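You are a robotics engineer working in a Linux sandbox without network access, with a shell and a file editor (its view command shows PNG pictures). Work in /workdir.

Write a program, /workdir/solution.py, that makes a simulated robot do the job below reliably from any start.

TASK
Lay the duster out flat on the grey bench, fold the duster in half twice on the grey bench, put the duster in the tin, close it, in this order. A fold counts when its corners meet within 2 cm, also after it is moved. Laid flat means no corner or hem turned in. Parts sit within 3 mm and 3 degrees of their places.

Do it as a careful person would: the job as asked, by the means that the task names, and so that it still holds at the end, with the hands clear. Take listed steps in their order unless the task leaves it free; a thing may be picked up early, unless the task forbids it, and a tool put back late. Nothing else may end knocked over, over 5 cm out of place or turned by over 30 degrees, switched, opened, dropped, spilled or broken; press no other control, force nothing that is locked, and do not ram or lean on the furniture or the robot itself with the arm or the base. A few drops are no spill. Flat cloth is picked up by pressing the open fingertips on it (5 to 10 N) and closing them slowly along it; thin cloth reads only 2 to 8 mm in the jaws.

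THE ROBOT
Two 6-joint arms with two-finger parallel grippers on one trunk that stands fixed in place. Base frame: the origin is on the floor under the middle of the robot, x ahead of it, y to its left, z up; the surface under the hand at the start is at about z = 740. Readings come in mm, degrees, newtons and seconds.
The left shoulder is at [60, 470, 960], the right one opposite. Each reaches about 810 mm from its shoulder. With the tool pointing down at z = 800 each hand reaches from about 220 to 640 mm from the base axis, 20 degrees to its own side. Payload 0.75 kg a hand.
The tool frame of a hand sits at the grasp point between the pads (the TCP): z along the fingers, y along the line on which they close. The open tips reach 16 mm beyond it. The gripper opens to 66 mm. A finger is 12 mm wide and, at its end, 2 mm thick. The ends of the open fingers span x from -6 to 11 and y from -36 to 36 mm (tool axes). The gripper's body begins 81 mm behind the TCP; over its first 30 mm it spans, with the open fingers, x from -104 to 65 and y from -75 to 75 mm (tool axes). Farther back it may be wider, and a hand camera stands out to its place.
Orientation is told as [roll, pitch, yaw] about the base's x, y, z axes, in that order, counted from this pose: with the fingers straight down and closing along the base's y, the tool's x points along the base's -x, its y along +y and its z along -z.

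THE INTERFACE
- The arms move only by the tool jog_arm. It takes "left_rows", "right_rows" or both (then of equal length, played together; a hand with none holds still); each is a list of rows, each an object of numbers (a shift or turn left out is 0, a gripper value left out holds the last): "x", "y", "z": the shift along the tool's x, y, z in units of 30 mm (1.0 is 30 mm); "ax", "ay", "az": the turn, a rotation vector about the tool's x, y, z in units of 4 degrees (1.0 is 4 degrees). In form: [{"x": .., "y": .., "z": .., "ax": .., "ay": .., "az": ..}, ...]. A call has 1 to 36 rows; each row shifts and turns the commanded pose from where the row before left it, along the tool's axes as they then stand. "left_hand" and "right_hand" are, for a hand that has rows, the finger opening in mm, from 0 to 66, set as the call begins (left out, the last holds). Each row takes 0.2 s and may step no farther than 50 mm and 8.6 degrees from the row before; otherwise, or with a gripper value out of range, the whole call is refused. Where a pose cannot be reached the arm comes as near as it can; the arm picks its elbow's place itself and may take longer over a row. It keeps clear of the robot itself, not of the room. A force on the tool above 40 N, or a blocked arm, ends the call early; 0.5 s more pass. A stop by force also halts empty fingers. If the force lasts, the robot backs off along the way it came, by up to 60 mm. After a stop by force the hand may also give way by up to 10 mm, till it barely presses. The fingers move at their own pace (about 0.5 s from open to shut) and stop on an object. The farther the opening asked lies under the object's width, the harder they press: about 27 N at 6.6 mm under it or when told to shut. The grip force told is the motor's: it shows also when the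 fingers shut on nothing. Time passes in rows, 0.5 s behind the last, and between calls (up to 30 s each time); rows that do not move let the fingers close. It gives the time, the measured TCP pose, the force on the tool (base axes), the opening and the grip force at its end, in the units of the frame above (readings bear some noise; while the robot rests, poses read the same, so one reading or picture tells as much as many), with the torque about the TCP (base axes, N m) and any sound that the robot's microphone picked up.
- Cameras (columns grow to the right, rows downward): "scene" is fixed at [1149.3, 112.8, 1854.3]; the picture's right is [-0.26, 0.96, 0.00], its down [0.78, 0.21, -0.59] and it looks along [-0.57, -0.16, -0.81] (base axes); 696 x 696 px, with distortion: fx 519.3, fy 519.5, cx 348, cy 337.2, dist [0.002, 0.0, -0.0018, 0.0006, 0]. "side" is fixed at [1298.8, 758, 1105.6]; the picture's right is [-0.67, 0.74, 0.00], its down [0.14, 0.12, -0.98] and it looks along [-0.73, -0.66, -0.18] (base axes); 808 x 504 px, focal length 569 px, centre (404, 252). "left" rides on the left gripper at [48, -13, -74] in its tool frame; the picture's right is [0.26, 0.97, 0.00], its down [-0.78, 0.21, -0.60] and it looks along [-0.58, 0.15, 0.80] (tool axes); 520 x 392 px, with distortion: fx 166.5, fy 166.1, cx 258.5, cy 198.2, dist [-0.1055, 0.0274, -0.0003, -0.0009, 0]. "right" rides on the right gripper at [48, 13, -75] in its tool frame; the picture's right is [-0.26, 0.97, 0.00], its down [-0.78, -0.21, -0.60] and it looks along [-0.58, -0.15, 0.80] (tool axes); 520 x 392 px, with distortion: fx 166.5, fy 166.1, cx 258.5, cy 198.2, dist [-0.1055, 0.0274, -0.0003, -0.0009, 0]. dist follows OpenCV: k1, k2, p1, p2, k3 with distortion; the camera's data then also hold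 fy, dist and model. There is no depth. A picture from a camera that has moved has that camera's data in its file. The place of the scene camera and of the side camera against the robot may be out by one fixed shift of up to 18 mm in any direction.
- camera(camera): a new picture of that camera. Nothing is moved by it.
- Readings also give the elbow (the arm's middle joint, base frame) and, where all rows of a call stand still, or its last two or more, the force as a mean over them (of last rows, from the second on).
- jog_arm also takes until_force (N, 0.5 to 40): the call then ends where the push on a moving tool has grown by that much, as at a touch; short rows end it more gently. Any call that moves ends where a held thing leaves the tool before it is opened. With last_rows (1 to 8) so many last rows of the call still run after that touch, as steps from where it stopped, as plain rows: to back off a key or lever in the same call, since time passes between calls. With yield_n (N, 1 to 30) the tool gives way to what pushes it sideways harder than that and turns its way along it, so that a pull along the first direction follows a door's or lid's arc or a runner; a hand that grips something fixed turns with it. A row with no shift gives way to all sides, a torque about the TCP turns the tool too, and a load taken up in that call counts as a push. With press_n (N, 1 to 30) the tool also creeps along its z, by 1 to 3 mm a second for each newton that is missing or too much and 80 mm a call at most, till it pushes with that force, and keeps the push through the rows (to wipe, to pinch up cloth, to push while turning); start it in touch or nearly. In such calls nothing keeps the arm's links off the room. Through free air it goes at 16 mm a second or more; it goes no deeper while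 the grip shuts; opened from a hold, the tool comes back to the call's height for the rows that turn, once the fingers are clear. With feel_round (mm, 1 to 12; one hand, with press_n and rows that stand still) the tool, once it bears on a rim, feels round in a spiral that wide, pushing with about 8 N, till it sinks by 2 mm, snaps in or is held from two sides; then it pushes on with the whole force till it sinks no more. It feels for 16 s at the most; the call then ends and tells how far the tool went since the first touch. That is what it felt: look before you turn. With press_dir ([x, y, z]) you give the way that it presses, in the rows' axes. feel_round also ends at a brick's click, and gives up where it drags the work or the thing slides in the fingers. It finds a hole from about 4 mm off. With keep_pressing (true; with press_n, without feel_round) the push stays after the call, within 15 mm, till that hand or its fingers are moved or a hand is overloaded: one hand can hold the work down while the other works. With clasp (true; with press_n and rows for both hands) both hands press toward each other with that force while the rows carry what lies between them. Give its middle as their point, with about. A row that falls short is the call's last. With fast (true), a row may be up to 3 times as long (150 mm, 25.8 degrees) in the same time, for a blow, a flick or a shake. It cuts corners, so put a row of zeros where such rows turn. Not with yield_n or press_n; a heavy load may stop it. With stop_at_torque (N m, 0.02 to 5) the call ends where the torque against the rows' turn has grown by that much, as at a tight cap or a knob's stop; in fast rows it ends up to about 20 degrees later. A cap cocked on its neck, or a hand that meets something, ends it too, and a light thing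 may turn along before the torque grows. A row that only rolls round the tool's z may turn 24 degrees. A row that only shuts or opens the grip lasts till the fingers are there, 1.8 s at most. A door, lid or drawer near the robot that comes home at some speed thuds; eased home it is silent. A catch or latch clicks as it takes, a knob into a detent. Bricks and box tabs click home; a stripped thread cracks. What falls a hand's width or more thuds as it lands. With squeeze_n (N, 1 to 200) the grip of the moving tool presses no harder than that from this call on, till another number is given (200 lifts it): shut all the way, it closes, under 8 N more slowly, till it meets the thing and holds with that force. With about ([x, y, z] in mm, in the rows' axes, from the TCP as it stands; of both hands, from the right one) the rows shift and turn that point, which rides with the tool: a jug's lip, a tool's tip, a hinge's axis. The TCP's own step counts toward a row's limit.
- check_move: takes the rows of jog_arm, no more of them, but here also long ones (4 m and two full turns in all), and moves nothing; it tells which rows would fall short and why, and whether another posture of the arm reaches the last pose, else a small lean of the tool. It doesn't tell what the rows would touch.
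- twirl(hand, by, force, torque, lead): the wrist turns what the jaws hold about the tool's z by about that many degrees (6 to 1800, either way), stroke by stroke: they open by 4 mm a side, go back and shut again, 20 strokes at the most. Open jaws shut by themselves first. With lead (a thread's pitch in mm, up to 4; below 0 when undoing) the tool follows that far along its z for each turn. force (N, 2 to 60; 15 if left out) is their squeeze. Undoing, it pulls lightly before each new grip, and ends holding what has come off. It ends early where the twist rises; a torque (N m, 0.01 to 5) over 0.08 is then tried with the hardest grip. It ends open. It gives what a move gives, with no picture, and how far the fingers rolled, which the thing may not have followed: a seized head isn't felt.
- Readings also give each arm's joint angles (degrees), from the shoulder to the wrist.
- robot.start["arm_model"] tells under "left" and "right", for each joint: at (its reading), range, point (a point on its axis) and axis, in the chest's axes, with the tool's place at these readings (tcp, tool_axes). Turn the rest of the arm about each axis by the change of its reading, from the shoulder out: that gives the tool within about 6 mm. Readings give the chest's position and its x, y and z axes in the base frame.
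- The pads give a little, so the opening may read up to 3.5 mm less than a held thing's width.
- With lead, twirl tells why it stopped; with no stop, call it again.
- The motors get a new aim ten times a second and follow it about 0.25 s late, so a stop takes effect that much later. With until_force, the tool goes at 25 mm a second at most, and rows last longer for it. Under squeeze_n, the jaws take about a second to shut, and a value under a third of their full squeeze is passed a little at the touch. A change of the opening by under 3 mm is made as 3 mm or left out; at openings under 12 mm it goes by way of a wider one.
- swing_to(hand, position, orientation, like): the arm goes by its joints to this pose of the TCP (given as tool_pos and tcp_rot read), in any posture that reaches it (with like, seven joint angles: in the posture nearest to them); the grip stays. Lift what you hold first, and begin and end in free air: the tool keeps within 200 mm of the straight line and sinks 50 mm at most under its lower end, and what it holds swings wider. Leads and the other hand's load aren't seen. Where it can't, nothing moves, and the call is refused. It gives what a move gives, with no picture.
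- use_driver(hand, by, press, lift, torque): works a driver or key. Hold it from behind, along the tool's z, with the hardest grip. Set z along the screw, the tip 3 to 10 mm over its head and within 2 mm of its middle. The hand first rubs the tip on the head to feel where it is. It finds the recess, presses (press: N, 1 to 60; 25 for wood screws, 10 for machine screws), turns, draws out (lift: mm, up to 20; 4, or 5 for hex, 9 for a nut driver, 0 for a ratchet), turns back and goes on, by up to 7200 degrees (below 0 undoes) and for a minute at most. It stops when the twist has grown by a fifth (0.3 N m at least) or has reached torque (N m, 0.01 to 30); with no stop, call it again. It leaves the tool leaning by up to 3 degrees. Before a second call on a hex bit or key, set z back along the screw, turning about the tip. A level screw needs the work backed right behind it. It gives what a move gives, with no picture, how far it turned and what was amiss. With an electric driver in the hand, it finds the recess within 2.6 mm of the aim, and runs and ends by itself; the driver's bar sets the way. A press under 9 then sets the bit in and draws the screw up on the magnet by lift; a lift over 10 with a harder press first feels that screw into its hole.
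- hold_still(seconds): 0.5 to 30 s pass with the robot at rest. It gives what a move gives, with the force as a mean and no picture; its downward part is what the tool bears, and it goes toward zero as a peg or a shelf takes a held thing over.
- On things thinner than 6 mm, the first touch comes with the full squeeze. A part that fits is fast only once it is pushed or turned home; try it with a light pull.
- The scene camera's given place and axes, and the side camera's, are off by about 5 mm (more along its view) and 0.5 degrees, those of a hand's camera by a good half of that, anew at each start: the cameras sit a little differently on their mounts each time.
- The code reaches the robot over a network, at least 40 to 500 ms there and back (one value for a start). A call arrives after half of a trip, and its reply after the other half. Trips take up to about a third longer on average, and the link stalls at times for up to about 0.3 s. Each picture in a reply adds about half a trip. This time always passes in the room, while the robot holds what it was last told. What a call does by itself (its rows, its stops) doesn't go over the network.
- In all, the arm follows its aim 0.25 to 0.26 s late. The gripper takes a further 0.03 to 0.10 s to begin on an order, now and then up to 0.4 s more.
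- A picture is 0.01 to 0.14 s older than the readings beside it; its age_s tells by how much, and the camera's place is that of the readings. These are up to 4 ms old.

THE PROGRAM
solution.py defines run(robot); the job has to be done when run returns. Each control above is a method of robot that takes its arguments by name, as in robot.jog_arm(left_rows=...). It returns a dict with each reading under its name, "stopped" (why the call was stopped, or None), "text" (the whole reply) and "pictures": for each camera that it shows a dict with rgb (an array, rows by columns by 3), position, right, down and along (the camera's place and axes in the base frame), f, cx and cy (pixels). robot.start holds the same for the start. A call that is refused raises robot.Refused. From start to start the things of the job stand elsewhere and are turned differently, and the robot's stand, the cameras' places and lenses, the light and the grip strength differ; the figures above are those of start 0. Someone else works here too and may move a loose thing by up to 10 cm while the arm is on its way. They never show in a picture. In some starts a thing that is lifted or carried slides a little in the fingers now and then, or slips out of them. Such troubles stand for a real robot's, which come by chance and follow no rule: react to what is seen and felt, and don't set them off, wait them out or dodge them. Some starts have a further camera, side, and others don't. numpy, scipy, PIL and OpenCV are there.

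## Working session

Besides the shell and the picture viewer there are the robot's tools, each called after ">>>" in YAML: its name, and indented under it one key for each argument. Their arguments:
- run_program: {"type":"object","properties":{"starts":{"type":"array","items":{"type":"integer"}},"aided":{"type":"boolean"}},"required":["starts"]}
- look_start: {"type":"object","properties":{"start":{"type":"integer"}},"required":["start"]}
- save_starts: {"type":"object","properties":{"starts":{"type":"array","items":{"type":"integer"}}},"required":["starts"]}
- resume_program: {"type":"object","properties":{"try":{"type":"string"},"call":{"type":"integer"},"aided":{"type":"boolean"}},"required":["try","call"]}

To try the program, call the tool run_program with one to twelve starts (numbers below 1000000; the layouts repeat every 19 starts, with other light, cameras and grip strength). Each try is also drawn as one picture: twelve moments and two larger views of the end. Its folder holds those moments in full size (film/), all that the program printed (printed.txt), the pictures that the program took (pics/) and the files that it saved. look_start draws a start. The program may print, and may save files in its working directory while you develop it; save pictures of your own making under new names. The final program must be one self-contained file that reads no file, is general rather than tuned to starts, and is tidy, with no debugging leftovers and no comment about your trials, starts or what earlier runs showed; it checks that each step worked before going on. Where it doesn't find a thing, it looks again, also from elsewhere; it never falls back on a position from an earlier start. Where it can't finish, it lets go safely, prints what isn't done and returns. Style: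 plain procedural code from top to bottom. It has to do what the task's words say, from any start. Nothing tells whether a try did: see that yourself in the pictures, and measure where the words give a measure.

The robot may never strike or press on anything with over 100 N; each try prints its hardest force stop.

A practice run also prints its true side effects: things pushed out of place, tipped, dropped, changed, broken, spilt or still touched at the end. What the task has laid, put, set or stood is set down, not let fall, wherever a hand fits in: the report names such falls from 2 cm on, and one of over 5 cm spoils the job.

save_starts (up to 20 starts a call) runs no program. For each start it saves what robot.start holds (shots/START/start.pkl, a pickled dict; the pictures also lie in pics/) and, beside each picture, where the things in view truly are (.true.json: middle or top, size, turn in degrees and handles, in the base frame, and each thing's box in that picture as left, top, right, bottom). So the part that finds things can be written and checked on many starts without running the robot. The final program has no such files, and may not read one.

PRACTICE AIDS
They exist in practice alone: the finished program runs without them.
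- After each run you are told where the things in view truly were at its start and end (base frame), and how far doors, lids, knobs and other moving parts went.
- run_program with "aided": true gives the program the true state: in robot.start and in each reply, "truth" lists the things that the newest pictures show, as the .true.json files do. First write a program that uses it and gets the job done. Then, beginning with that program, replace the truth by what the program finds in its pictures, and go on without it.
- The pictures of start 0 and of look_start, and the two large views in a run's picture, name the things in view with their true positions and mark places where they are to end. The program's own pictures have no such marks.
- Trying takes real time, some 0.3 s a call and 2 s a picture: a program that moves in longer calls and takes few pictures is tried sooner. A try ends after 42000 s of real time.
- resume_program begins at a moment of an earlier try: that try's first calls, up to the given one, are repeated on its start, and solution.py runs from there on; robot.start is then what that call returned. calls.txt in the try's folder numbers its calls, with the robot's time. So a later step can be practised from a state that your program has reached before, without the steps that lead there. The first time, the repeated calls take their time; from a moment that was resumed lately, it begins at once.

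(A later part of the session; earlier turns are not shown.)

```bash
cd /workdir && python3 dev/lays.py 037 2>&1 | cut -c1-220; cat src/f_flatten.py
```

```text
_start0  34 >20 46 <12 88* s 87* s 98* s 99* s 100* | 50 | 27 | 28 | 28 D 35 >03 44 <21 38 >03 39
_start1  33 >20 38 >20 37 <03 33 >20 38 >23 81[2] <01 79* >23 77* <01 74*
start12  43 >30 59 <12 68 <12 53 >30 70 <23 78[03] <12 71* >30 69 <12 74*
start13  39 >23 91* s 100* s 100* | 52 | 28 | 28 | 28 D 44 <10 55 >32 37 <10 31 >01 51
start15  38 >30 47 <12 34 >30 54 <12 74[01] >30 77[012] >30 46 >31 94[01] s 97[01] | 52
start16  43 >30 81[2] s 87* s 100* | 52 | 28 | 30 | 30 D 34 >03 46 >12 68 <30 90* s 90* s 100* | 51
_start3  43 >20 41 <02 46 >21 54 <10 97[1] s 95[13] s 100[13] s 100[13] s 100[13] <10 85[13] >32 87[3] s 90[3] s 85* <10 54
_start4  35 >23 64 <01 63 >12 71[2] >12 41 <30 35 >12 39 >13 37 <30 52 >12 46 <30 46
_start5  31 >20 33 <03 51 >23 87[1] s 100[0] s 96[0] s 100[1] >23 70 >23 68 >23 70 >23 62
_start6  33 >23 88[0] s 96[0] | 56 | 56 >10 83[0] <01 78[0] >23 90[0] s 100[0] | 90[0] s 100[0] s 100[0] | 51 | 27
_start8  41 >30 79[01] >30 88* s 92* s 100* | 51 | 32 | 32 <23 38 >21 46 >21 64 >21 72*
_start9  36 >30 36 >20 39 >23 41 D 32 >13 37 >13 37 <01 43 >23 75[2] <01 88* s 100* s 100* | 52


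# ---------------------------------------------------------------- laying the duster flat

PLEAT = 46.0                            # how far from the held hem the pleat is raised
SWOOP = ((0.0, 235.0), (0.0, 188.0), (0.55, 152.0), (0.82, 92.0), (0.93, 64.0), (1.0, 36.0), (0.94, 3.0))  # share of the way, height


def free_middle(y):
    """The y nearest to this one at which the open duster has room between the tin and the lid."""
    right = square_corners(S.things["tin"], TIN_HALF)[:, 1].max()
    left = square_corners(S.things["lid"], LID_HALF)[:, 1].min()
    spare = max(0.0, (left - right - DUSTER) / 2 - 50)
    return float(np.clip(y, (left + right) / 2 - spare, (left + right) / 2 + spare))


def hold_choices(hand, corner, way, body):
    """Ways to pinch a corner whose hem runs to the other hand (way 1: anticlockwise), such that the hand can then
    turn the cloth's body toward the heading body. A flap stays outside the jaws, by which the pleat is later drawn out."""
    angle, choices = float(np.clip(corner.angle, 40.0, 100.0)), []
    side_hem = heading(corner.inward) + way * angle / 2
    swing = wrap(body - side_hem)
    for skew in (0.0, angle / 4, angle / 2):
        closing = side_hem - way * skew
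        on_hem = corner.place + toward(side_hem - way * angle) * (13.0 - skew / 6) / toward(angle)[1]
        place = on_hem + toward(closing) * PLEAT
        choices += [SimpleNamespace(cost=cost + skew / 50 + abs(swing) / 150, corner=corner, yaw=yaw + swing,
                                    pose=(above(place, 0.0), grip_axes(yaw, lean)))
                    for cost, yaw, lean in pinch_choices(hand, place, closing) if -165 < SIDE[hand] * (yaw + swing) < 100]
    return sorted(choices, key=lambda choice: choice.cost)


def pair_worth(first, second, between_them):
    """What it is worth to lift the duster by two corners with so much outline between them:
    most where they are likely to share a hem, and more the farther apart they lie."""
    apart, real = norm(second.place - first.place), expit([first.merit, second.merit])
    share_hem = expit(0.8 * np.log(real).sum() - 0.06 * max(0.0, between_them - DUSTER - 5)
                      - 0.16 * max(0.0, apart - DUSTER) + 0.014 * apart - 1.7)
    return 6.0 * share_hem + real.sum() + min(apart, 280.0) / 80


def choose_pair(outline, corners):
    """The best two corners that both hands can pinch: (heading of the cloth's body, a hold for each hand), or None."""
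    pairs, known = [], {}
    for first, second in itertools.permutations(corners, 2):
        between_them = (second.index - first.index) % len(outline)
        if norm(second.place - first.place) > 90 and between_them < 0.55 * len(outline):
            for hands, body in ((HANDS, 0.0), (HANDS[::-1], 180.0)):
                slant = abs(wrap(heading(across(second.place - first.place)) - body))
                if slant < 115:
                    pairs.append((slant / 120 - pair_worth(first, second, between_them), body, hands, (first, second)))
    best = np.inf, None
    for cost, body, hands, ends in sorted(pairs, key=lambda pair: pair[0]):
        if cost + 0.3 > best[0]:
            break
        keys = [(hand, corner.index, body) for hand, corner in zip(hands, ends)]
        for key, corner, way in zip(keys, ends, (1, -1)):
            if key not in known:
                known[key] = hold_choices(key[0], corner, way, body)
        for a, b in itertools.product(known[keys[0]], known[keys[1]]):
            total = cost + (a.cost + b.cost) / 2
            if total < best[0] and min(hand_gap(shifted(a.pose, rise * UP), b.pose) for rise in (-25, 0, 25)) > 16:
                best = total, (body, dict(zip(hands, (a, b))))
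    return best[1]


def pinch_corners(grips):
    """Looks at the corners from just above and pinches them. Tells whether both hands hold cloth."""
    move({hand: shifted(grip.pose, 110 * UP) for hand, grip in grips.items()}, 40.0, {hand: OPEN for hand in grips})
    poses = {}
    for hand, grip in grips.items():
        place = see_corner(look(hand), grip.corner)
        if place is None:
            note("corner gone", hand)
            return False
        poses[hand] = shifted(grip.pose, np.r_[place - grip.corner.place, 0.0])
    return hand_gap(*poses.values()) > 6 and pinch(poses, within=6.0)


def lay_paths(way, y, apart, yaws):
    """For each hand the poses with which hanging cloth is trailed down along x, as far as the arms allow; or None."""
    edge = max(bench_limits()[0][0], 220.0)
    for short in (0.0, 15.0, 30.0, 50.0, 75.0, 105.0):
        first, last = (230.0 + short / 3, 465.0 - short / 2) if way > 0 else (edge + 305.0 - short, edge + 85.0 - short / 3)
        paths = hanging_paths([(first + share * (last - first), height) for share, height in SWOOP], y, apart, yaws)
        if paths is not None:
            return paths
    return None


def unpinch(way):
    """Lets go of the pleats, sets the front fingertips on the flap and draws it on till the pleats are out."""
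    still(HANDS, 2, {hand: 30.0 for hand in HANDS})
    glance(*HANDS)
    poses = {}
    for hand in HANDS:
        place, axes = aim_of(hand)
        ahead = unit(axes[:, 1] * [1, 1, 0]) * np.sign(way * axes[0, 1])
        dip = 7.0 + math.degrees(math.asin(axes[2, 1])) * np.sign(way * axes[0, 1])
        poses[hand] = turned((above(pose_of(hand)[0] - 22.0 * ahead, 6.0), axes), np.cross(UP, ahead) * dip)
    move({hand: [within_reach(hand, shifted(pose, rise * UP)) for rise in (10.0, 10.0, 0.0)] for hand, pose in poses.items()},
         6.0, {hand: OPEN for hand in HANDS}, touching=True)
    still(HANDS, 4, **pressing(HANDS, 4.0))
    glance(*HANDS)
    move({hand: within_reach(hand, shifted(aim_of(hand), [way * 52.0, SIDE[hand] * 5.0, 0.0])) for hand in HANDS}, 9.0,
         touching=True, **pressing(HANDS, 4.0))
    move({hand: raised(hand, 60.0) for hand in HANDS}, 15.0)


def spread(body, grips):
    """With a corner in each hand: lifts the duster, draws its hem taut and lays it down, trailing behind the hands.
    They set off so quickly that the lower hem lands pointing back. Tells whether it could."""
    way, y, yaws = -toward(body)[0], free_middle(0.0), {hand: grips[hand].yaw for hand in HANDS}
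    apart = norm((pose_of("left")[0] - pose_of("right")[0])[:2])
    hang = hanging_paths([(370.0 - 70.0 * way, 245.0)], y, apart, yaws)
    if hang is None:
        note("no hang", yaws, apart)
        return False
    move({hand: [raised(hand, 90.0)] + hang[hand] for hand in HANDS}, 24.0)
    paths = lay_paths(way, y, stretch(330.0), yaws)
    if paths is None:
        note("no path", yaws, apart)
        return False
    move({hand: path[:2] + path[1:2] * 3 for hand, path in paths.items()}, 16.0)
    note("lay", paths["left"][0][0][0], paths["left"][-1][0][0], *tell_heights())
    move({hand: path[2:-1] for hand, path in paths.items()}, 140.0, fast=True)
    glance("side")
    move({hand: path[-1] for hand, path in paths.items()}, 9.0)
    unpinch(way)
    return True


def touch_pose(hand, places):
    """Tool axes with which the shut fingertips reach all these places on the bench."""
    out = heading(np.mean(places, 0) - S.arm[hand].points[1][:2])
    for lean in (0.0, 12.0, -12.0, 24.0, -24.0, 34.0):
        for yaw in (out, out + 40 * SIDE[hand], out - 40 * SIDE[hand]):
            axes = grip_axes(yaw, lean)
            if all(has_room(hand, (above(place, rise), axes)) for place in places for rise in (0.0, 60.0)):
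                return axes
    return None


def pull_apart(tips, goals, inset):
    """Strokes a fingertip down on each of two opposite corners, from within, and slides the corners to their goals."""
    poses, shifts, ways_up = {}, {}, {}
    for hand, i in zip(HANDS, np.argsort(-tips[:, 1])):
        inward = unit(tips[1 - i] - tips[i])
        place, shifts[hand], ways_up[hand] = tips[i] + inset * inward, np.r_[goals[i] - tips[i], 0.0], np.r_[inward, 1.0]
        axes = touch_pose(hand, [place + 35 * inward, place, place + shifts[hand][:2]])
        if axes is None:
            return False
        poses[hand] = above(place, 0.0), axes
    move({hand: shifted(pose, 35 * ways_up[hand] + 25 * UP) for hand, pose in poses.items()}, 40.0, {hand: 0.0 for hand in HANDS})
    touch_down(poses, 4.0, ways_up=ways_up)
    glance(*HANDS)
    move({hand: shifted(aim_of(hand), shifts[hand]) for hand in HANDS}, 6.0, touching=True, **pressing(HANDS, 4.0))
    move({hand: raised(hand, 60.0) for hand in HANDS}, 15.0)
    return True


def smooth(outline, turn_number):
    """Draws two opposite corners of the duster out to those of a square."""
    tips = np.array([sharpened(outline, tip) for tip in tips_of(outline)])
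    square = square_through(tips)
    square += np.clip([np.clip(square[0], 375.0, 440.0) - square[0], free_middle(0.0) - square[1], -wrap(square[2], 90.0)],
                      [-45.0, -15.0, -10.0], [45.0, 15.0, 10.0])
    goals = square_corners(square, DUSTER / 2)
    first = int(np.prod(tips[0] - tips[2]) > 0) ^ turn_number % 2
    note("smooth", norm(tips[0] - tips[2]), norm(tips[1] - tips[3]))
    return pull_apart(tips[first::2], goals[first::2], 11.0)


def inner_places(outline):
    """Points well inside the outline, those farthest from its edge first."""
    points = outline[::12]
    points = np.vstack([points + share * (outline.mean(0) - points) for share in (0.3, 0.6, 1.0)])
    depths = np.array([cv2.pointPolygonTest(outline.astype(np.float32), tuple(map(float, p)), True) for p in points])
    return points[np.argsort(-depths)[:max(1, (depths > 15).sum())]]


def single_hold(outline, corners):
    """A hand and its pose for pinching the duster: at a corner if it can be, else anywhere, also in the tin."""
    spots = [(corner.place + 28 * corner.inward, [heading(corner.inward) + skew for skew in (0, 30, -30)]) for corner in corners]
    spots += [(place, [0.0, 90.0, 45.0, 135.0]) for place in inner_places(outline)]
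    for place, closings in spots:
        hands = HANDS if place[1] > 0 else HANDS[::-1]
        if outside_square(S.things["tin"], TIN_INSIDE - 48, place) == 0:
            for yaw in S.things["tin"][2] + 90.0 * np.arange(4):
                pose = above(place, TIN_FLOOR), grip_axes(yaw)
                if has_room("right", pose, ()) and has_room("right", shifted(pose, 110 * UP), ()):
                    return "right", pose
        for hand in hands:
            choices = [choice for closing in closings for choice in pinch_choices(hand, place, closing)]
            if choices:
                return hand, (above(place, 0.0), grip_axes(*min(choices)[1:]))
    raise Trouble("the duster lies out of reach")


def drag_out(outline, corners):
    """Lifts the duster with one hand till it hangs and trails it down along the middle of the bench."""
    hand, pose = single_hold(outline, corners)
    note("drag", hand, pose[0])
    move({hand: shifted(pose, 100 * UP)}, 40.0, {hand: OPEN})
    if pinch({hand: pose}):
        y, yaw = free_middle(0.0), -50.0 * SIDE[hand]
        path = [within_reach(hand, (above((x, y + SIDE[hand] * side), height), grip_axes(yaw, 20.0)))
                for x, side, height in ((250, -20, 280), (280, -10, 240), (470, 50, 40), (510, 60, 12))]
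        move({hand: [raised(hand, 130.0), raised(hand, 260.0)] + path}, 20.0)
    set_down([hand])


def is_flat(outline):
    box, stray = box_round(outline)
    return is_sized(box, DUSTER, DUSTER, 14.5) and stray < 8.5


def lay_flat():
    """Works on the duster till it lies as a full square within both hands' reach. Gives its rectangle."""
    areas, doubtful, tail, failures = [], [], np.zeros(2), 0
    for _ in range(80):
        outline, corners = see_duster()
        if is_flat(outline) and first_fold_holds(box_round(outline)[0]) is not None:
            return box_round(outline)[0]
        areas.append(cv2.contourArea(outline.astype(np.float32)) / DUSTER**2)
        gaining = len(areas) < 3 or len(areas) < 7 and max(areas[-2:]) > max(areas[:-2]) + 0.02
        try:
            if gaining and areas[-1] > 0.76 and smooth(outline, len(areas)):
                continue
            for corner in corners:
                corner.merit += S.chance.normal(0.0, 0.3) - sum(norm(corner.place - place) < 50 for place in doubtful)
                corner.merit += 2.0 * (areas[-1] < 0.6 and 0 < (outline @ tail).max() - corner.place @ tail + 5 < 25 * norm(tail))
            corners = sorted(corners, key=lambda corner: -corner.merit)[:7]
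            pair = choose_pair(outline, corners) if failures < 3 else None
            if pair is None:
                areas, doubtful, tail, failures = [], [], np.zeros(2), 0
                drag_out(outline, corners)
                continue
            confess(pair)
            doubtful, failures = doubtful + [hold.corner.place for hold in pair[1].values()] * 2, failures + 1
            if pinch_corners(pair[1]) and spread(*pair):
                areas, tail, failures = [], toward(pair[0]), 0
                doubtful = [aim_of(hand)[0][:2] - 40 * tail for hand in HANDS]
                continue
        except OutOfReach as reason:
            note(reason)
        set_down(HANDS)
    raise Trouble("the duster will not lie flat")
```

```bash
cd /workdir && cat src/e_grips.py src/d_cloth.py
```

```text
# ---------------------------------------------------------------- room for the hands, and pinching cloth

HAND_BALLS = np.array([(0, 0, -50, 36), (0, 45, -112, 36), (0, -45, -112, 36), (-76, 0, -125, 36), (-36, 0, -115, 32),
                       (40, 0, -95, 26), (0, 0, -165, 45), (0, 0, -215, 45)], float)   # tool axes from the tips, radius
DECK_X, DECK_Z = 186.0, 836.0           # the front and the top of the robot's own deck
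SPAN = 56.0                             # the opening at which cloth is pinched
HOLDS = 1.2                             # the least opening that tells of cloth in the jaws


def balls(pose):
    return pose[0] + HAND_BALLS[:, :3] @ pose[1].T


def hand_gap(a, b):
    """The room between two hands at these poses."""
    radii = HAND_BALLS[:, 3]
    return float((np.linalg.norm(balls(a)[:, None] - balls(b)[None], axis=2) - radii[:, None] - radii[None]).min())


def outside_square(thing, half, points):
    """How far points lie outside a square, seen from above."""
    offsets = np.asarray(points, float)[..., :2] - thing[:2]
    over = np.abs(np.stack([offsets @ toward(thing[2]), offsets @ toward(thing[2] + 90)], -1)) - half
    return np.linalg.norm(np.maximum(over, 0), axis=-1)


def has_room(hand, pose, things=("lid", "tin")):
    """Whether the arm reaches the pose with the hand clear of the deck, the bench and the things."""
    centres, radii = balls(pose), HAND_BALLS[:, 3]
    room = [np.hypot(np.maximum(centres[:, 0] - DECK_X, 0), np.maximum(centres[:, 2] - DECK_Z, 0)) - radii,
            (centres[:, 2] - BENCH_Z - 10 - radii)[1:]]
    tips = pose[0] + np.outer([-33.0, 0.0, 33.0], pose[1][:, 1])
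    centres, radii = np.vstack([centres, tips]), np.r_[radii, 6.0, 6.0, 6.0]
    for name, half, top in (("tin", TIN_HALF, TIN_HEIGHT), ("lid", LID_HALF, LID_TOP), ("lid", 15.0, 35.0)):
        if name in things:
            over = np.maximum(centres[:, 2] - BENCH_Z - top, 0)
            room.append(np.hypot(outside_square(S.things[name], half, centres), over) - radii - 6)
    return min(map(min, room)) > 0 and joints_for(hand, pose, 6.0) is not None


def yaw_for(hand, yaw):
    """The same yaw, counted so that the wrist can turn between any two of them."""
    return wrap(yaw + 45 * SIDE[hand]) - 45 * SIDE[hand]


def pinch_choices(hand, xy, closing):
    """The ways in which a hand can pinch at xy, its fingers closing along that heading: (cost, yaw, lean)."""
    choices = []
    for yaw in (yaw_for(hand, closing + 90), yaw_for(hand, closing - 90)):
        for lean in (0.0, 12.0, -12.0, 24.0, -24.0, 34.0):
            pose = above(xy, 0.0), grip_axes(yaw, lean)
            if has_room(hand, pose) and has_room(hand, shifted(pose, 110 * UP)):
                choices.append((abs(lean) / 40 + abs(yaw + 45 * SIDE[hand]) / 200, yaw, lean))
    return choices


def pressing(hands, force):
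    """The options that make hands press straight down."""
    way = unit(np.mean([aim_of(hand)[1].T @ -UP for hand in hands], 0))
    return dict(press_n=force, press_dir=[float(v) for v in way])


def touch_down(poses, force, grips=None, within=8.0, ways_up=None):
    """Sets the fingertips down at these poses and presses; once more where the soft joints let them land beside."""
    aims, up = dict(poses), ways_up or {hand: UP for hand in poses}
    for _ in range(3):
        low = {hand: shifted(aim, 9 * up[hand]) for hand, aim in aims.items()}
        move({hand: [shifted(aim, 35 * up[hand]), low[hand]] for hand, aim in aims.items()}, 20.0, grips)
        settle(low, 2.0, 2)
        move({hand: shifted(aim, 2 * up[hand]) for hand, aim in aims.items()}, 3.0, touching=True)
        still(aims, 6, **pressing(aims, force))
        misses = {hand: (pose_of(hand)[0] - poses[hand][0]) * [1, 1, 0] for hand in aims}
        note("landed", *misses.values(), quiet=True)
        aims = {hand: shifted(aims[hand], -0.8 * miss) for hand, miss in misses.items() if norm(miss) > within}
        if not aims or any(joints_for(hand, aim, 0.5) is None for hand, aim in aims.items()):
            break


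def level(hands, force):
    """Rolls the pressing hands till both fingertips bear alike, as the torque tells."""
    for _ in range(4):
        axes = {hand: unit(np.cross(aim_of(hand)[1][:, 1], UP)) for hand in hands}
        uneven = {hand: S.arm[hand].moment @ axes[hand] for hand in hands}
        note("level", *[f"{m:.2f}" for m in uneven.values()], quiet=True)
        goals = {hand: [turned(aim_of(hand), axes[hand] * np.clip(2.4 * moment, -0.9, 0.9))] * 2
                 for hand, moment in uneven.items() if abs(moment) > 0.13}
        if not goals:
            break
        move(goals, touching=True, **pressing(goals, force))


def holds(hand):
    return HOLDS < S.arm[hand].gap < 15


def pinch(poses, force=8.0, tries=2, within=8.0):
    """Presses the open fingertips on the cloth and closes them along it. Tells whether all hands hold some."""
    empty = dict(poses)
    for _ in range(tries):
        touch_down(empty, force, {hand: SPAN for hand in empty}, within)
        level(empty, force)
        still(empty, 2, {hand: 7.0 for hand in empty}, **pressing(empty, force))
        move({hand: [shifted(aim_of(hand), 0.3 * UP), shifted(aim_of(hand), 0.6 * UP), shifted(pose, 16 * UP)]
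              for hand, pose in empty.items()}, 6.0, {hand: 0.0 for hand in empty})
        note("pinch", [S.arm[hand].gap for hand in empty], quiet=all(map(holds, empty)))
        empty = {hand: pose for hand, pose in poses.items() if not holds(hand)}
        if not empty:
            return True
    return False


def let_go(hands):
    """Opens the fingers and draws them up off the cloth."""
    still(hands, 2, {hand: OPEN for hand in hands})
    move({hand: [raised(hand, 45.0), raised(hand, 100.0)] for hand in hands}, 20.0)


def set_down(hands):
    """Lowers what the hands hold to the bench, lets go and draws them up."""
    holding = [hand for hand in hands if holds(hand) and aim_of(hand)[0][2] > BENCH_Z + 20]
    if holding:
        move({hand: within_reach(hand, (above(aim_of(hand)[0], 12.0), aim_of(hand)[1])) for hand in holding}, 16.0)
    let_go(hands)


def see_corner(view, corner):
    """The corner as a hand's own camera shows it, or None where it is not there."""
    outline, light = footprint(view, corner.place - 130, corner.place + 130)
    if outline is None:
        return None
    near = [other for other in find_corners(outline, light, view.place)
            if norm(other.place - corner.place) < 25 and light[other.index] > 0.45]
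    if near:
        return min(near, key=lambda other: norm(other.place - corner.place) - 3 * other.merit).place
    nearest = outline[np.linalg.norm(outline - corner.place, axis=1).argmin()]
    return nearest if norm(nearest - corner.place) < 60 else None


def hanging_path(hand, places, yaw, middle):
    """Poses near that yaw, all turned alike, for carrying cloth through the places with the hand on its own side of y = middle."""
    inward = math.copysign(1.0, -SIDE[hand] * toward(yaw)[1])
    ways = [(lean + 1.5 * abs(swing) + 2 * abs(roll), swing, lean, roll) for lean in (0.0, 10.0, 20.0, 30.0, 40.0)
            for swing in (0.0, 18.0, -18.0, 36.0, -36.0) for roll in (0.0, 15.0)]
    for _, swing, lean, roll in sorted(ways):
        poses = [(place, turn([0, -roll, 0]) @ grip_axes(yaw + swing, inward * lean)) for place in places]
        aside = SIDE[hand] * (balls(poses[0])[:, 1] - middle) - HAND_BALLS[:, 3]
        if aside.min() > 3 and all(has_room(hand, pose, ()) for pose in poses):
            return poses
    return None


def hanging_paths(points, y, apart, yaws):
    """For both hands, so far apart along y, the poses at the points (x, height); or None."""
    paths = {hand: hanging_path(hand, [above((x, y + SIDE[hand] * apart / 2), height) for x, height in points], yaws[hand], y)
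             for hand in HANDS}
    return None if None in paths.values() else paths


def stretch(most):
    """Draws the hands apart till the cloth between them is just taut. Gives how far apart they are."""
    pulls = []
    while all(map(holds, HANDS)) and aim_of("left")[0][1] - aim_of("right")[0][1] < most:
        goals = {hand: shifted(aim_of(hand), [0.0, SIDE[hand] * 4.0, 0.0]) for hand in HANDS}
        if move(goals, 2.0, touching=True):
            break
        pulls.append((S.arm["right"].force[1] - S.arm["left"].force[1]) / 2)
        if pulls[-1] > (min(pulls[:-1]) + 2.5 if pulls[:-1] else 8.5):
            break
    apart = pose_of("left")[0][1] - pose_of("right")[0][1] - 6.0
    note("taut", apart)
    return apart


# ---------------------------------------------------------------- seeing the duster

CORNER_WEIGHTS = (-0.08, -0.38, 0.013, 0.007, 2.6, 0.028, -0.9, -5.1)


def footprint(view, low, high, height=1.5):
    """The duster's outline as points 1 mm apart, anticlockwise, and for each how bright it is just outside:
    about 1 on bare bench, less in the shadow of a raised fold, and dark where the robot hides the hem."""
    plan = plan_view(view, low, high, height, 1.0)
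    mask = cv2.morphologyEx(is_purple(plan).astype(np.uint8), cv2.MORPH_CLOSE, np.ones((7, 7)))
    mask = cv2.morphologyEx(mask, cv2.MORPH_OPEN, np.ones((3, 3)))
    contours = cv2.findContours(mask, cv2.RETR_EXTERNAL, cv2.CHAIN_APPROX_NONE)[0]
    if not contours or max(map(cv2.contourArea, contours)) < 400:
        return None, None
    points = gaussian_filter1d(low + max(contours, key=cv2.contourArea)[:, 0, ::-1], 1.0, axis=0, mode="wrap")
    run = np.r_[0, np.cumsum(np.linalg.norm(np.diff(points, axis=0), axis=1))]
    outline = np.stack([np.interp(np.arange(0, run[-1], 1.0), run, points[:, k]) for k in (0, 1)], -1)
    outward = unit(np.roll(outline, 4, 0) - np.roll(outline, -4, 0))[:, ::-1] * [-1, 1]
    beside = np.array([outline + gap * outward - low for gap in (3.0, 6.0)])
    return outline, sample(plan.max(-1), beside[..., ::-1]).min(0)


def line_through(points):
    """Middle, direction (first to last) and scatter of a row of points."""
    middle = points.mean(0)
    direction = np.linalg.svd(points - middle, full_matrices=False)[2][0]
    direction = direction * np.sign(direction @ (points[-1] - points[0]))
    return middle, direction, float(np.std((points - middle) @ across(direction)))


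def crossing(first, second):
    """Where two lines meet."""
    (p, u, _), (q, v, _) = first, second
    return p + u * ((q - p) @ across(v)) / (u @ across(v) + 1e-9)


def find_corners(outline, light, eye):
    """The outline's pointed places, best first. Merit is the log of the odds that one is a corner of the duster and
    no fold's tip: it is sharp, has straight hems, casts no shadow, lies far out and does not rise away from the eye."""
    count, corners = len(outline), []
    back, ahead = unit(np.roll(outline, 14, 0) - outline), unit(np.roll(outline, -14, 0) - outline)
    bend = wrap(np.degrees(np.arctan2(ahead[:, 1], ahead[:, 0]) - np.arctan2(-back[:, 1], -back[:, 0])))
    for i in np.flatnonzero(bend > 35):
        around = np.arange(i - 12, i + 13) % count
        if bend[i] < bend[around].max():
            continue
        lines, runs = [], []
        for way in (1, -1):
            points = outline[(i + way * np.arange(5, 200)) % count]
            run = 14
            while run < 190 and line_through(points[:run + 6])[2] < 0.45 + 0.004 * run:
                run += 6
            lines.append(line_through(points[:min(run, 50)]))
            runs.append(run + 5)
        u, v = lines[0][1], lines[1][1]
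        angle = wrap(heading(v) - heading(u))
        if not 20 < angle < 140:
            continue
        place = crossing(*lines)
        blunt = float(np.linalg.norm(outline - place, axis=1).min())
        place, inward = place if blunt < 5 else outline[i], unit(u + v)
        cues = [max(0.0, angle - 90), min(blunt, 10.0), min(min(runs), 60), min(max(runs), 120), light[around].min(),
                norm(place - outline.mean(0)), inward @ unit(eye[:2] - place), 1.0]
        merit = float(np.dot(cues, CORNER_WEIGHTS))
        corners.append(SimpleNamespace(place=place, inward=inward, angle=angle, index=i, merit=merit))
    return sorted(corners, key=lambda corner: -corner.merit)


def tips_of(outline):
    """The four points of the outline that span the largest quadrilateral, anticlockwise."""
    hull = cv2.convexHull(outline.astype(np.float32))[:, 0].astype(float)
    hull = hull[np.argsort([heading(point - hull.mean(0)) for point in hull])]
    best = 0.0, None
    for i, first in enumerate(hull):
        for j in range(i + 2, len(hull)):
            sides = (hull - first) @ across(hull[j] - first)
            if np.ptp(sides) > best[0]:
                best = np.ptp(sides), [i, sides.argmin(), j, sides.argmax()]
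    return hull[best[1]]


def sharpened(outline, tip):
    """Where the hems beside this tip of the outline would meet if its corner lay flat."""
    index = np.linalg.norm(outline - tip, axis=1).argmin()
    place = crossing(*(line_through(outline[(index + way * np.arange(30, 70)) % len(outline)]) for way in (1, -1)))
    return place if norm(place - tip) < 27 and norm(place - outline.mean(0)) > norm(tip - outline.mean(0)) else tip


def square_through(tips):
    """(x, y, yaw) of the square that fits four points best; its corners are in the points' order."""
    middle = tips.mean(0)
    spokes = sum(complex(*(tip - middle)) * (-1j) ** k for k, tip in enumerate(tips))
    return np.r_[middle, math.degrees(np.angle(spokes)) - 45.0]


def fit_box(points, box):
    """Fits a rectangle (x, y, yaw, length along yaw, width) to outline points."""
    first, box = np.array(box, float), np.array(box, float)
    for reach in (30.0, 20.0, 12.0, 8.0, 5.0):
        normal, pull = 0.01 * np.eye(5), 0.01 * (first - box)
        for k in range(4):
            out = toward(box[2] + 90 * k)
            depth, along = (points - box[:2]) @ out - box[3 + k % 2] / 2, (points - box[:2]) @ across(out)
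            near = (abs(depth) < reach) & (abs(along) < box[4 - k % 2] / 2 - 8)
            rows = np.tile(np.r_[out, 0.0, 0.5 * (k % 2 == 0), 0.5 * (k % 2)], (near.sum(), 1))
            rows[:, 2] = -np.radians(along[near])
            weights = 1 / (1 + (3 * depth[near] / reach) ** 2)
            normal += rows.T @ (rows * weights[:, None])
            pull += rows.T @ (weights * depth[near])
        box += np.linalg.solve(normal, pull)
    return box


def box_round(outline, yaw=0.0):
    """The rectangle that fits the outline, counted from the side nearest to yaw, and how far the two stray apart."""
    middle, size, angle = cv2.minAreaRect(outline.astype(np.float32))
    quarters = round((yaw - angle) / 90)
    box = fit_box(outline, np.r_[middle, angle + 90 * quarters, size[::-1] if quarters % 2 else size])
    axes = np.array([toward(box[2]), toward(box[2] + 90)])
    local = (outline - box[:2]) @ axes.T
    corners = box[3:] / 2 * np.array([(1, 1), (1, -1), (-1, 1), (-1, -1)])
    blunt = np.linalg.norm(local[:, None] - corners, axis=2).min(0)
    return box, float(max(blunt.max(), abs((abs(local) - box[3:] / 2).max(1)).max()))


def is_sized(box, length, width, within):
    return abs(box[3] - length) < within and abs(box[4] - width) < within


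def see_box(view, box, least=0.6):
    """The duster's rectangle as a hand's own camera shows it, or None where too little of its outline lies on one."""
    reach = max(box[3:]) * 0.75 + 110
    outline, light = footprint(view, box[:2] - reach, box[:2] + reach)
    if outline is None or (light > 0.45).sum() < 100:
        return None
    found = fit_box(outline[light > 0.45], box)
    local = (outline[light > 0.45] - found[:2]) @ np.array([toward(found[2]), toward(found[2] + 90)]).T
    on_rim = np.mean(abs((abs(local) - found[3:] / 2).max(1)) < 8)
    note("box", view.name, found, found[:2] - box[:2], f"{on_rim:.2f}", quiet=True)
    return found if on_rim > least and norm(found[:2] - box[:2]) < 30 else None


def see_duster():
    """Parks the hands and gives the duster's outline and its corners."""
    park()
    for view in survey():
        outline, light = footprint(view, *bench_limits(-30.0))
        if outline is not None:
            park()
            witness(outline)
            return outline, find_corners(outline, light, view.place)
    raise Trouble("the duster is not to be seen")
```

```bash
cd /workdir && cat src/g_fold.py src/i_main.py
```

```text
# ---------------------------------------------------------------- folding

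HALF = DUSTER / 2
LAY = ((-135, 135, 0.4), (-130, 125, 0.5), (-110, 100, 0.6), (-70, 78, 0.8), (-20, 32, 1.0), (0, 11, 1.0))
LEAVE = ((-14, 23, 1.0), (30, 27, 1.0), (32, 90, 0.7))          # advance, height and share of the hand's tilt
FOLD_TILT, PACKET_TILT, SCOOP_TILT = 30.0, 40.0, 58.0


def lay_poses(pose, way, tilt, steps):
    """The poses with which a hand lays a hanging fold down toward the heading way; pose is upright, where it ends."""
    return [tilted((above(pose[0][:2] + advance * toward(way), height), pose[1]), way, share * tilt)
            for advance, height, share in steps]


def lay_down(paths):
    """Carries the folded edge through the paths' poses and leaves it by the last three. Tells whether it was held all the way."""
    move({hand: path[:-3] for hand, path in paths.items()}, 14.0)
    held = all(map(holds, paths))
    glance("side", quiet=True)
    move({hand: path[-3] for hand, path in paths.items()}, 7.0, {hand: 44.0 for hand in paths})
    move({hand: path[-2:] for hand, path in paths.items()}, 12.0)
    return held


def first_fold_path(pose, start, end):
    """From a pinch on the duster's middle line: up, round to where the lay begins, down and away."""
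    turning = [shifted(carried(pose, start, start + share * (end - [-135.0, 0.0, 0.0] - start)), height * UP)
               for share, height in ((0.0, 55.0), (0.2, 115.0), (0.6, 135.0))]
    turning[2] = tilted(turning[2], end[2], 0.3 * FOLD_TILT)
    return turning + lay_poses(carried(pose, start, end), end[2], FOLD_TILT, LAY + LEAVE)


def first_fold_holds(box):
    """Poses for both hands at the ends of the duster's middle line, with where the line is and where it is to go."""
    start = np.r_[box[:2], box[2] + 180.0]
    for y in (40.0, 10.0, -20.0):
        end, choices = np.array([352.0, free_middle(y), 180.0]), {}
        for hand in HANDS:
            place = box[:2] + SIDE[hand] * (HALF - 11) * toward(box[2] + 90)
            poses = [(cost, (above(place, 0.0), grip_axes(yaw, lean))) for cost, yaw, lean in pinch_choices(hand, place, box[2])]
            choices[hand] = [(cost, pose) for cost, pose in poses
                             if all(has_room(hand, step) for step in first_fold_path(pose, start, end))]
        pairs = [(a + b, left, right) for a, left in choices["left"] for b, right in choices["right"] if hand_gap(left, right) > 16]
        if pairs:
            return dict(zip(HANDS, min(pairs, key=lambda pair: pair[0])[1:])), start, end
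    return None


def see_strip():
    """The rectangle of the duster folded once, or None where it does not lie so."""
    strip, stray = box_round(see_duster()[0])
    return strip if is_sized(strip, HALF - 3, DUSTER - 6, 10.0) and stray < 20.0 else None


def fold_once(box):
    """Lifts the flat duster by its middle line, so that it hangs double, and lays it down. Gives the strip or None."""
    poses, start, end = first_fold_holds(box)
    move({hand: shifted(poses[hand], 110 * UP) for hand in HANDS}, 40.0, {hand: OPEN for hand in HANDS})
    for hand in HANDS:
        found = see_box(look(hand), box)
        if found is None:
            return None
        poses[hand] = carried(poses[hand], box, found)
    mark("fold1")
    if not pinch(poses, 9.0, within=4.0):
        let_go(HANDS)
        return None
    mark("pinched")
    glance("side")
    held = lay_down({hand: [within_reach(hand, pose) for pose in first_fold_path(poses[hand], start, end)] for hand in HANDS})
    return see_strip() if held else None


def under_edge(xy, height, into, tilt, yaw):
    """The pose of the open hand, tilted to point toward the heading into, whose lower fingertip is at xy."""
    axes = tilted((None, grip_axes(yaw)), into + 180.0, tilt)[1]
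    return above(xy, height) + (OPEN / 2 + 1) * axes[:, 1] * np.sign(axes[2, 1]), axes


def packet_place():
    """Where the left hand can lay the second fold so that the right can take it up: (x, y, heading from fold to hems)."""
    nearest = max(300.0, bench_limits()[0][0] + 72)
    for dx, y, into in itertools.product((0.0, -20.0, 20.0), (135.0, 150.0, 115.0, 175.0), (100.0, 90.0, 110.0, 80.0)):
        place = np.array([nearest + dx, y])
        laying = lay_poses((above(place, 0.0), grip_axes(into - 90)), into + 180, PACKET_TILT, LAY + LEAVE)
        taking = [under_edge(place + depth * toward(into), 0.0, into, SCOOP_TILT, into - 90) for depth in (-65.0, 20.0)]
        if all(has_room("left", pose) for pose in laying) and all(has_room("right", pose) for pose in taking):
            return np.r_[place, into]
    raise Trouble("there is no room for the second fold")


def grip_ridge(strip):
    """Pinches the strip on its crease, which moves both layers, and lifts and draws it till a ridge stands right across
    its middle. The jaws then slide along the ridge, so that it cannot topple, and shut on it. Tells whether they hold it."""
    hand, inward = "left", toward(strip[2])
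    move({hand: (above(strip[:2] - 30 * inward, 120.0), grip_axes(strip[2]))}, 40.0, {hand: OPEN})
    strip = see_box(look(hand), strip)
    if strip is None:
        return False
    mark("ridge")
    for inset in (2.0, 5.0, 8.0):
        pose = above(strip[:2] - (strip[3] / 2 - inset) * inward, 0.0), grip_axes(strip[2])
        if pinch({hand: pose}, 9.0, 1, within=2.5):
            break
    else:
        return False
    path = [shifted(pose, np.r_[advance * inward, height]) for advance, height in ((-12, 42), (-30, 52), (-40, 26), (22, 18))]
    move({hand: path[:-1]}, 10.0)
    still([hand], 2, {hand: 36.0})
    glance("side")
    move({hand: path[-1]}, 12.0)
    settle({hand: path[-1]})
    glance("left")
    still([hand], 3, {hand: 0.0})
    glance("left")
    note("gripped", S.arm[hand].gap, *tell_corners("side"))
    return holds(hand)


def straighten_strip():
    """Draws the two ends of the crease apart. Gives the strip or None."""
    tips = tips_of(see_duster()[0])
    ends = tips[np.argsort(tips[:, 0])[:2]] + [7.0, 0.0]
    middle = np.array([max(ends[:, 0].mean(), 325.0), ends[:, 1].mean()])
    pull_apart(ends, middle + np.outer([1.0, -1.0], (HALF + 3) * unit(ends[0] - ends[1])), 20.0)
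    return see_strip()


def is_packet(outline, longest):
    """Whether the outline is that of the duster folded twice: a full square of about half its side."""
    sides = cv2.minAreaRect(outline.astype(np.float32))[1]
    return 100 < min(sides) and max(sides) < longest and cv2.contourArea(outline.astype(np.float32)) > 0.82 * np.prod(sides)


def see_packet(into):
    """The rectangle of the duster folded twice, or None where it does not lie so."""
    outline = see_duster()[0]
    return box_round(outline, into)[0] if is_packet(outline, 136.0) else None


def fold_again(strip):
    """Takes the strip by a ridge across its middle and lays it down doubled. Gives the packet or None."""
    hand, end = "left", packet_place()
    for _ in range(4):
        if grip_ridge(strip):
            mark("fold2")
            path = lay_poses((above(end, 0.0), grip_axes(end[2] - 90)), end[2] + 180, PACKET_TILT, LAY + LEAVE)
            return see_packet(end[2]) if lay_down({hand: [raised(hand, 120.0)] + path}) else None
        let_go([hand])
        strip = straighten_strip()
        if strip is None:
            break
    return None


# ---------------------------------------------------------------- into the tin

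OVER_RIM = ((-50, 160, 0.3), (-140, 155, 0.5), (-140, 128, 0.7), (-90, 112, 0.8), (-45, 75, 1.0), (-15, 45, 1.0),
            (0, 28, 1.0), (0, 30, 1.0), (22, 48, 1.0), (25, 110, 0.8))
TIN_TILT = 35.0


def pin_pose(packet):
    """A pose in which the left hand's fingertips hold the packet down and leave room for the right hand."""
    into = packet[2]
    scoop = under_edge(packet[:2] - (packet[3] / 2 - 30) * toward(into), 0.0, into, SCOOP_TILT, into - 90)
    for tilt, way, yaw in itertools.product((18.0, 10.0, 0.0), (0.0, -40.0, -70.0), (-90.0, -120.0, -60.0)):
        pose = tilted((above(packet[:2] + 30 * toward(into), 0.0), grip_axes(into + yaw)), into + way, tilt)
        if hand_gap(pose, scoop) > 0 and all(has_room("left", shifted(pose, rise * UP)) for rise in (-10.0, 70.0)):
            return pose
    raise OutOfReach("the left hand cannot pin the packet")


def take_packet(packet):
    """The left hand pins the packet while the right slides a finger under its folded edge and shuts.
    Tells whether the right hand holds it."""
    into, inward, pin = packet[2], toward(packet[2]), pin_pose(packet)
    edge = packet[:2] - packet[3] / 2 * inward
    move({"left": shifted(pin, 70 * UP), "right": within_reach("right", under_edge(edge - 40 * inward, 70.0, into, 45.0, into - 90))},
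         40.0, {"left": 0.0, "right": OPEN})
    packet = see_box(look("right"), packet)
    if packet is None:
        return False
    edge = packet[:2] - packet[3] / 2 * toward(packet[2])
    touch_down({"left": pin}, 4.0)
    still(["left"], 2, keep_pressing=True, **pressing(["left"], 4.0))
    touch_down({"right": under_edge(edge - 15 * inward, 0.0, packet[2], SCOOP_TILT, packet[2] - 90)}, 2.0)
    move({"right": shifted(aim_of("right"), np.r_[45 * inward, 0.0])}, 5.0, touching=True, **pressing(["right"], 2.0))
    still(["right"], 3, {"right": 0.0})
    note("taken", S.arm["right"].gap, *tell_corners("side"))
    move({"left": [raised("left", 70.0), parked("left")]}, 30.0, {"left": 0.0})
    if not holds("right"):
        still(["right"], 3, {"right": OPEN})
        move({"right": shifted(aim_of("right"), np.r_[-45 * inward, 25.0])}, 10.0)
        return False
    lifted = tilted((above(edge - 30 * inward, 140.0), grip_axes(into - 90)), into + 180, 35.0)
    move({"right": within_reach("right", lifted)}, 14.0)
    return holds("right")


def tin_path():
    """The right hand's poses for trailing the packet over the tin's rim and leaving it inside."""
    tin = S.things["tin"]
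    for into in sorted(tin[2] + 90.0 * np.arange(4), key=lambda into: abs(wrap(into - 105.0))):
        path = lay_poses((above(tin[:2] - 30 * toward(into), 0.0), grip_axes(into - 90)), into + 180, TIN_TILT, OVER_RIM)
        if all(has_room("right", pose, ()) for pose in path):
            return path
    raise Trouble("the right hand cannot reach into the tin")


def lies_in_tin():
    """Looks into the tin from above. Tells whether the packet lies on its floor, still square."""
    tin, yaw = S.things["tin"], heading(-aim_of("right")[1][:, 0])
    move({"right": within_reach("right", (above(tin[:2] + 35 * toward(yaw), 135.0), grip_axes(yaw)))}, 30.0, {"right": OPEN})
    view = look("right")
    S.things["tin"] = tin = fit_thing("tin", tin, view)[0]
    outline = footprint(view, tin[:2] - 200, tin[:2] + 200, TIN_FLOOR + 4)[0]
    if outline is None:
        return False
    witness(outline)
    return is_packet(outline, 150.0) and outside_square(tin, TIN_INSIDE + 2, outline).max() == 0


def put_in_tin(packet):
    """Carries the folded duster into the tin. Tells whether it lies there as it should."""
    locate("tin")
    for _ in range(3):
        if take_packet(packet):
            break
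        packet = see_packet(packet[2])
        if packet is None:
            return False
    else:
        return False
    mark("carry")
    for _ in range(4):
        move({"right": tin_path()[0]}, 18.0)
        if see_closely("right", "tin"):
            break
        move({"right": parked("right")}, 18.0)
        locate("tin")
    mark("over")
    return holds("right") and lay_down({"right": tin_path()[1:]}) and lies_in_tin()


# ---------------------------------------------------------------- the job

def pack_duster():
    """Lays the duster flat, folds it twice and puts it in the tin; begins again where a step has gone wrong."""
    for _ in range(7):
        park()
        locate("tin")
        locate("lid")
        clear_lid()
        square = lay_flat()
        mark("flat")
        try:
            strip = fold_once(square)
            mark("strip")
            packet = None if strip is None else fold_again(strip)
            mark("packet")
            if packet is not None and put_in_tin(packet):
                return
        except OutOfReach as reason:
            note(reason)
        set_down(HANDS)
    raise Trouble("the duster is not folded and in the tin")


def run(robot):
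    begin(robot)
    left_to_do = "lay the duster flat, fold it twice, put it in the tin, close the tin"
    try:
        if not calibrate():
            park()
            calibrate()
        mark("cal")
        pack_duster()
        left_to_do = "close the tin"
        close_tin()
        park()
    except (Trouble, robot.Refused) as reason:
        print(f"Stopped: {reason}. Not done: {left_to_do}.")
        set_down(HANDS)
```

```bash
cd /workdir && cat dev/says.py; for s in 0 13 16; do echo == $s; grep -n "" runs/037_start$s/printed.txt | cut -c1-200 | awk '/ridge|crease/{f=1} f{print; n++} n>28{exit}'; done
```

```text
# usage: says.py run [start ...]
import sys,glob,pickle,re
run=sys.argv[1]; only=sys.argv[2:]
import numpy
for d in sorted(glob.glob(f'/workdir/runs/{run}*'),key=lambda d:int(d.split('start')[-1])):
    if only and d.split('start')[-1] not in only: continue
    try: log=pickle.load(open(d+'/log.pkl','rb'))
    except Exception as e: print(d,e); continue
    print('==',d.split('/')[-1])
    for e in log:
        if e[0]=='say': print(re.sub(r'\[ ','[',re.sub(' +',' ',e[2])).replace('stray ','s').replace('area ','a').replace('open ','').replace('[',' ',1).replace('s]','s',1))
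        if e[0]=='call' and e[4].get('stopped') and 'left the tool' not in e[4]['stopped']: print('  ',e[1],e[4]['stopped'][:90])
== 0
== 13
== 16
```

```bash
cd /workdir && python3 dev/says.py 037 0 13 16 | cut -c1-170 | grep -v "^ *$" | awk '/^==/{print; f=0} /flat|fold1/{f=1} f{print}' | head -150
```

```text
== 037_start0
== 037_start13
== 037_start16
```

```bash
cd /workdir && python3 dev/says.py 037 0 | cut -c1-170 | sed -n 1,140p; cat dev/hooks.py
```

```text
== 037_start0
 21 22s calibrated 0.98/238 0.98/593 1.00/476
 36 44s lid moved True [-3.1 -2.8]
 37 44s SEE [227 109] s65 a0.33 | 0.34 [95 97 101 141 193 236] top 48
 37 44s pair 180.0 r c2/11 l c0/34
 53 64s pinch [2.4, 1.2]
 73 88s taut 291.6
 76 91s lay 230.0 450.9 [29 93 176 178]
 90 108s SEE [123 307] s93 a0.39 | 0.46 [155 166 180 195 213 337] top 27
 90 108s pair 0.0 l c1/4 r c2/7
 117 141s taut 203.7
 120 144s lay 525.0 318.2 [5 22 171 172]
 134 162s SEE [225 228] s22 a0.85 | 0.88 [217 225 234 247 309 342] top 37
 134 162s smooth 337.6 297.6
 146 177s SEE [215 225] s21 a0.83 | 0.87 [218 219 240 248 304 349] top 35
 146 177s smooth 353.1 293.5
 157 192s SEE [227 240] s12 a0.95 | 0.98 [236 244 246 248 344 345] top 20
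 157 192s smooth 341.1 338.2
 169 207s SEE [232 239] s9 a0.96 | 0.99 [239 245 247 248 343 349] top 20
 169 207s smooth 342.3 339.4
 181 222s SEE [233 241] s5 a0.98 | 1.0 [244 245 247 247 347 349] top 8
 201 254s SEE [123 238] s4 a0.51 | 0.5 [5 5 243 243 246 246] top 16
 222 278s gripped 2.9 [3 4 157 160 160 163]
 229 294s SEE [118 116] s9 a0.24 | 0.27 [1 2 2 10 11 12] top 16
 244 313s taken 2.4 [1 4 5 10 11 13]
 254 336s SEE [143 120] s5 a0.30 | 0.28 [4 4 5 7 8 11] top 18
 260 341s SEE [120 120] s4 a0.25 | 0.28 [4 4 5 7 8 11] top 18
 260 341s drag right [490.2 -383.7 744. ]
 274 374s SEE [181 109] s50 a0.31 | 0.35 [17 33 167 169 182 185] top 34
 274 374s pair 180.0 r c0/4 l c3/69
 286 393s taut 95.7
 289 396s lay 230.0 450.9 [94 190 202 206]
 303 412s SEE [190 145] s52 a0.38 | 0.44 [20 107 195 206 212 216] top 36
 303 412s pair 0.0 l c2/0 r c1/39
 323 438s taut 155.2
 326 441s lay 525.0 318.2 [155 163 190 201]
 340 463s SEE [99 190] s30 a0.32 | 0.38 [35 40 200 215 218 237] top 43
 340 463s pair 180.0 r c0/5 l c3/63
 358 487s taut 173.3
 361 490s lay 230.0 450.9 [165 178 191 208]
 375 506s SEE [107 223] s33 a0.37 | 0.39 [64 70 179 211 214 257] top 40
 375 506s pair 180.0 r c0/7 l c3/57


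# ================================================================ development hooks
import pickle, copy, traceback, base64, zlib, time as _time
np.set_printoptions(precision=1, suppress=True, linewidth=250)
LOG = []
class Spy:
    def __init__(self, robot):
        self.robot, self.start, self.Refused = robot, robot.start, robot.Refused
        self.n = CALL0
        self.truth = {t['name']: t for t in robot.start.get('truth') or []}
    def __getattr__(self, name):
        def call(**kw):
            if getattr(S, 'reply', {}).get('time', 0) > LIMIT: raise SystemError('time limit')
            r = getattr(self.robot, name)(**kw); self.n += 1
            self.truth.update({t['name']: t for t in r.get('truth') or []})
            e = {k: v for k, v in r.items() if k not in ('pictures',)}
            e['pictures'] = {c: {k: v for k, v in p.items() if k != 'rgb'} for c, p in (r.get('pictures') or {}).items()}
            LOG.append(('call', self.n, name, kw, e))
            return r
        return call
CALL0 = 0
VERBOSE = True
LIMIT = 1e9
def state():
    return copy.deepcopy({k: v for k, v in vars(S).items() if k not in ('robot', 'reply', 'views', 'scene')})
def mark(tag):
    LOG.append(('mark', S.robot.n, tag, state(), copy.deepcopy(S.robot.truth)))
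def say(*a):
    line = ' '.join([f'[{S.robot.n} {S.reply["time"]:.0f}s]'] + [f'{x:.1f}' if isinstance(x, float) else str(x) for x in a]); LOG.append(('say', S.robot.n, line))
    if VERBOSE: print(line)
def true_corners():
    return np.array(S.robot.truth['duster']['own_corners'])
def dev_run(robot, body):
    t0 = _time.time(); spy = Spy(robot)
    try:
        body(spy)
    except Exception:
        print(traceback.format_exc()[-500:] if 'time limit' not in traceback.format_exc()[-40:] else 'time limit')
    finally:
        try: mark('end')
        except Exception: pass
        pickle.dump(LOG, open('log.pkl', 'wb')); print('wall', round(_time.time() - t0))
def restore(robot, blob):
    vars(S).update(pickle.loads(zlib.decompress(base64.b64decode(blob)))); S.robot = robot; S.reply = robot.start
def gauge():
    T = S.robot.truth; d = lambda n, k: np.r_[S.things[n][:2] - T[k]['centre'][:2], wrap(S.things[n][2] - T[k]['yaw'], 90)]
    return d('lid', 'blue lid'), d('tin', 'tin')
def note(*a, quiet=False):
    LOG.append(('note', S.robot.n, tuple(str(x) if isinstance(x, Exception) else x for x in a)))
    if not quiet: say(*a)
def glance(*cams):
    for c in cams:
        try: S.robot.camera(camera=c)
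        except S.robot.Refused: pass
def layout(robot):
    T = {t['name']: t for t in robot.start['truth']}
    return int(np.linalg.norm(np.array(TINS) - T['tin']['centre'][:2], axis=1).argmin())
TINS = [[499, -421], [355, -218], [409, -307], [430, -221], [465, -358], [511, -316], [470, -388], [400, -286], [366, -282], [374, -369], [398, -328], [408, -233], [406, -460], [281, -322], [475, -399], [433, -280], [391, -371], [430, -285], [519, -394]]
def lid_on_tin():
    T = S.robot.truth; l, t = T['blue lid'], T['tin']
    return np.r_[np.array(l['centre']) - t['centre'], wrap(l['yaw'] - t['yaw'], 90), l['tilt']]
def rect_of(outline):
    (cx, cy), (w, h), a = cv2.minAreaRect(outline.astype(np.float32)); 
    while abs(a) > 45: a, w, h = a - math.copysign(90, a), h, w
    return np.array([cx, cy]), np.array([w, h]), a
def glance(*cams, quiet=False):
    for c in cams:
        try: S.robot.camera(camera=c)
        except S.robot.Refused: pass
def spread_of():
    C = true_corners(); D = np.linalg.norm(C[:, None] - C[None], axis=2)
    return np.sort(D[np.triu_indices(4, 1)]).round().astype(int)
def tell_corners(cam=None):
    if cam: glance(cam)
    return (spread_of(),) if 'duster' in S.robot.truth else ()
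def witness(outline):
    box, stray = box_round(outline); mark('see'); D = S.robot.truth.get('duster')
    say('SEE', box[3:].round().astype(int), f'stray {stray:.0f} area {cv2.contourArea(outline.astype(np.float32)) / 240**2:.2f}', *((f"| open {D['lies_open']}", spread_of(), f"top {D['top_z'] - 740:.0f}") if D else ()))
def confess(pair):
    if 'duster' in S.robot.truth:
        C = true_corners(); D = {h: np.linalg.norm(C[:, :2] - g.corner.place, axis=1) for h, g in pair[1].items()}
        say('pair', pair[0], *[f'{h[0]} c{d.argmin()}/{d.min():.0f}' for h, d in D.items()])
_gauge, _lid_on_tin = gauge, lid_on_tin
def gauge(): return _gauge() if 'tin' in S.robot.truth else (None, None)
def lid_on_tin(): return _lid_on_tin() if 'tin' in S.robot.truth else None
job = run
def tell_heights():
    glance('side', 'scene')
    return (np.sort(true_corners()[:, 2] - 740).round().astype(int),) if 'duster' in S.robot.truth else ()
```

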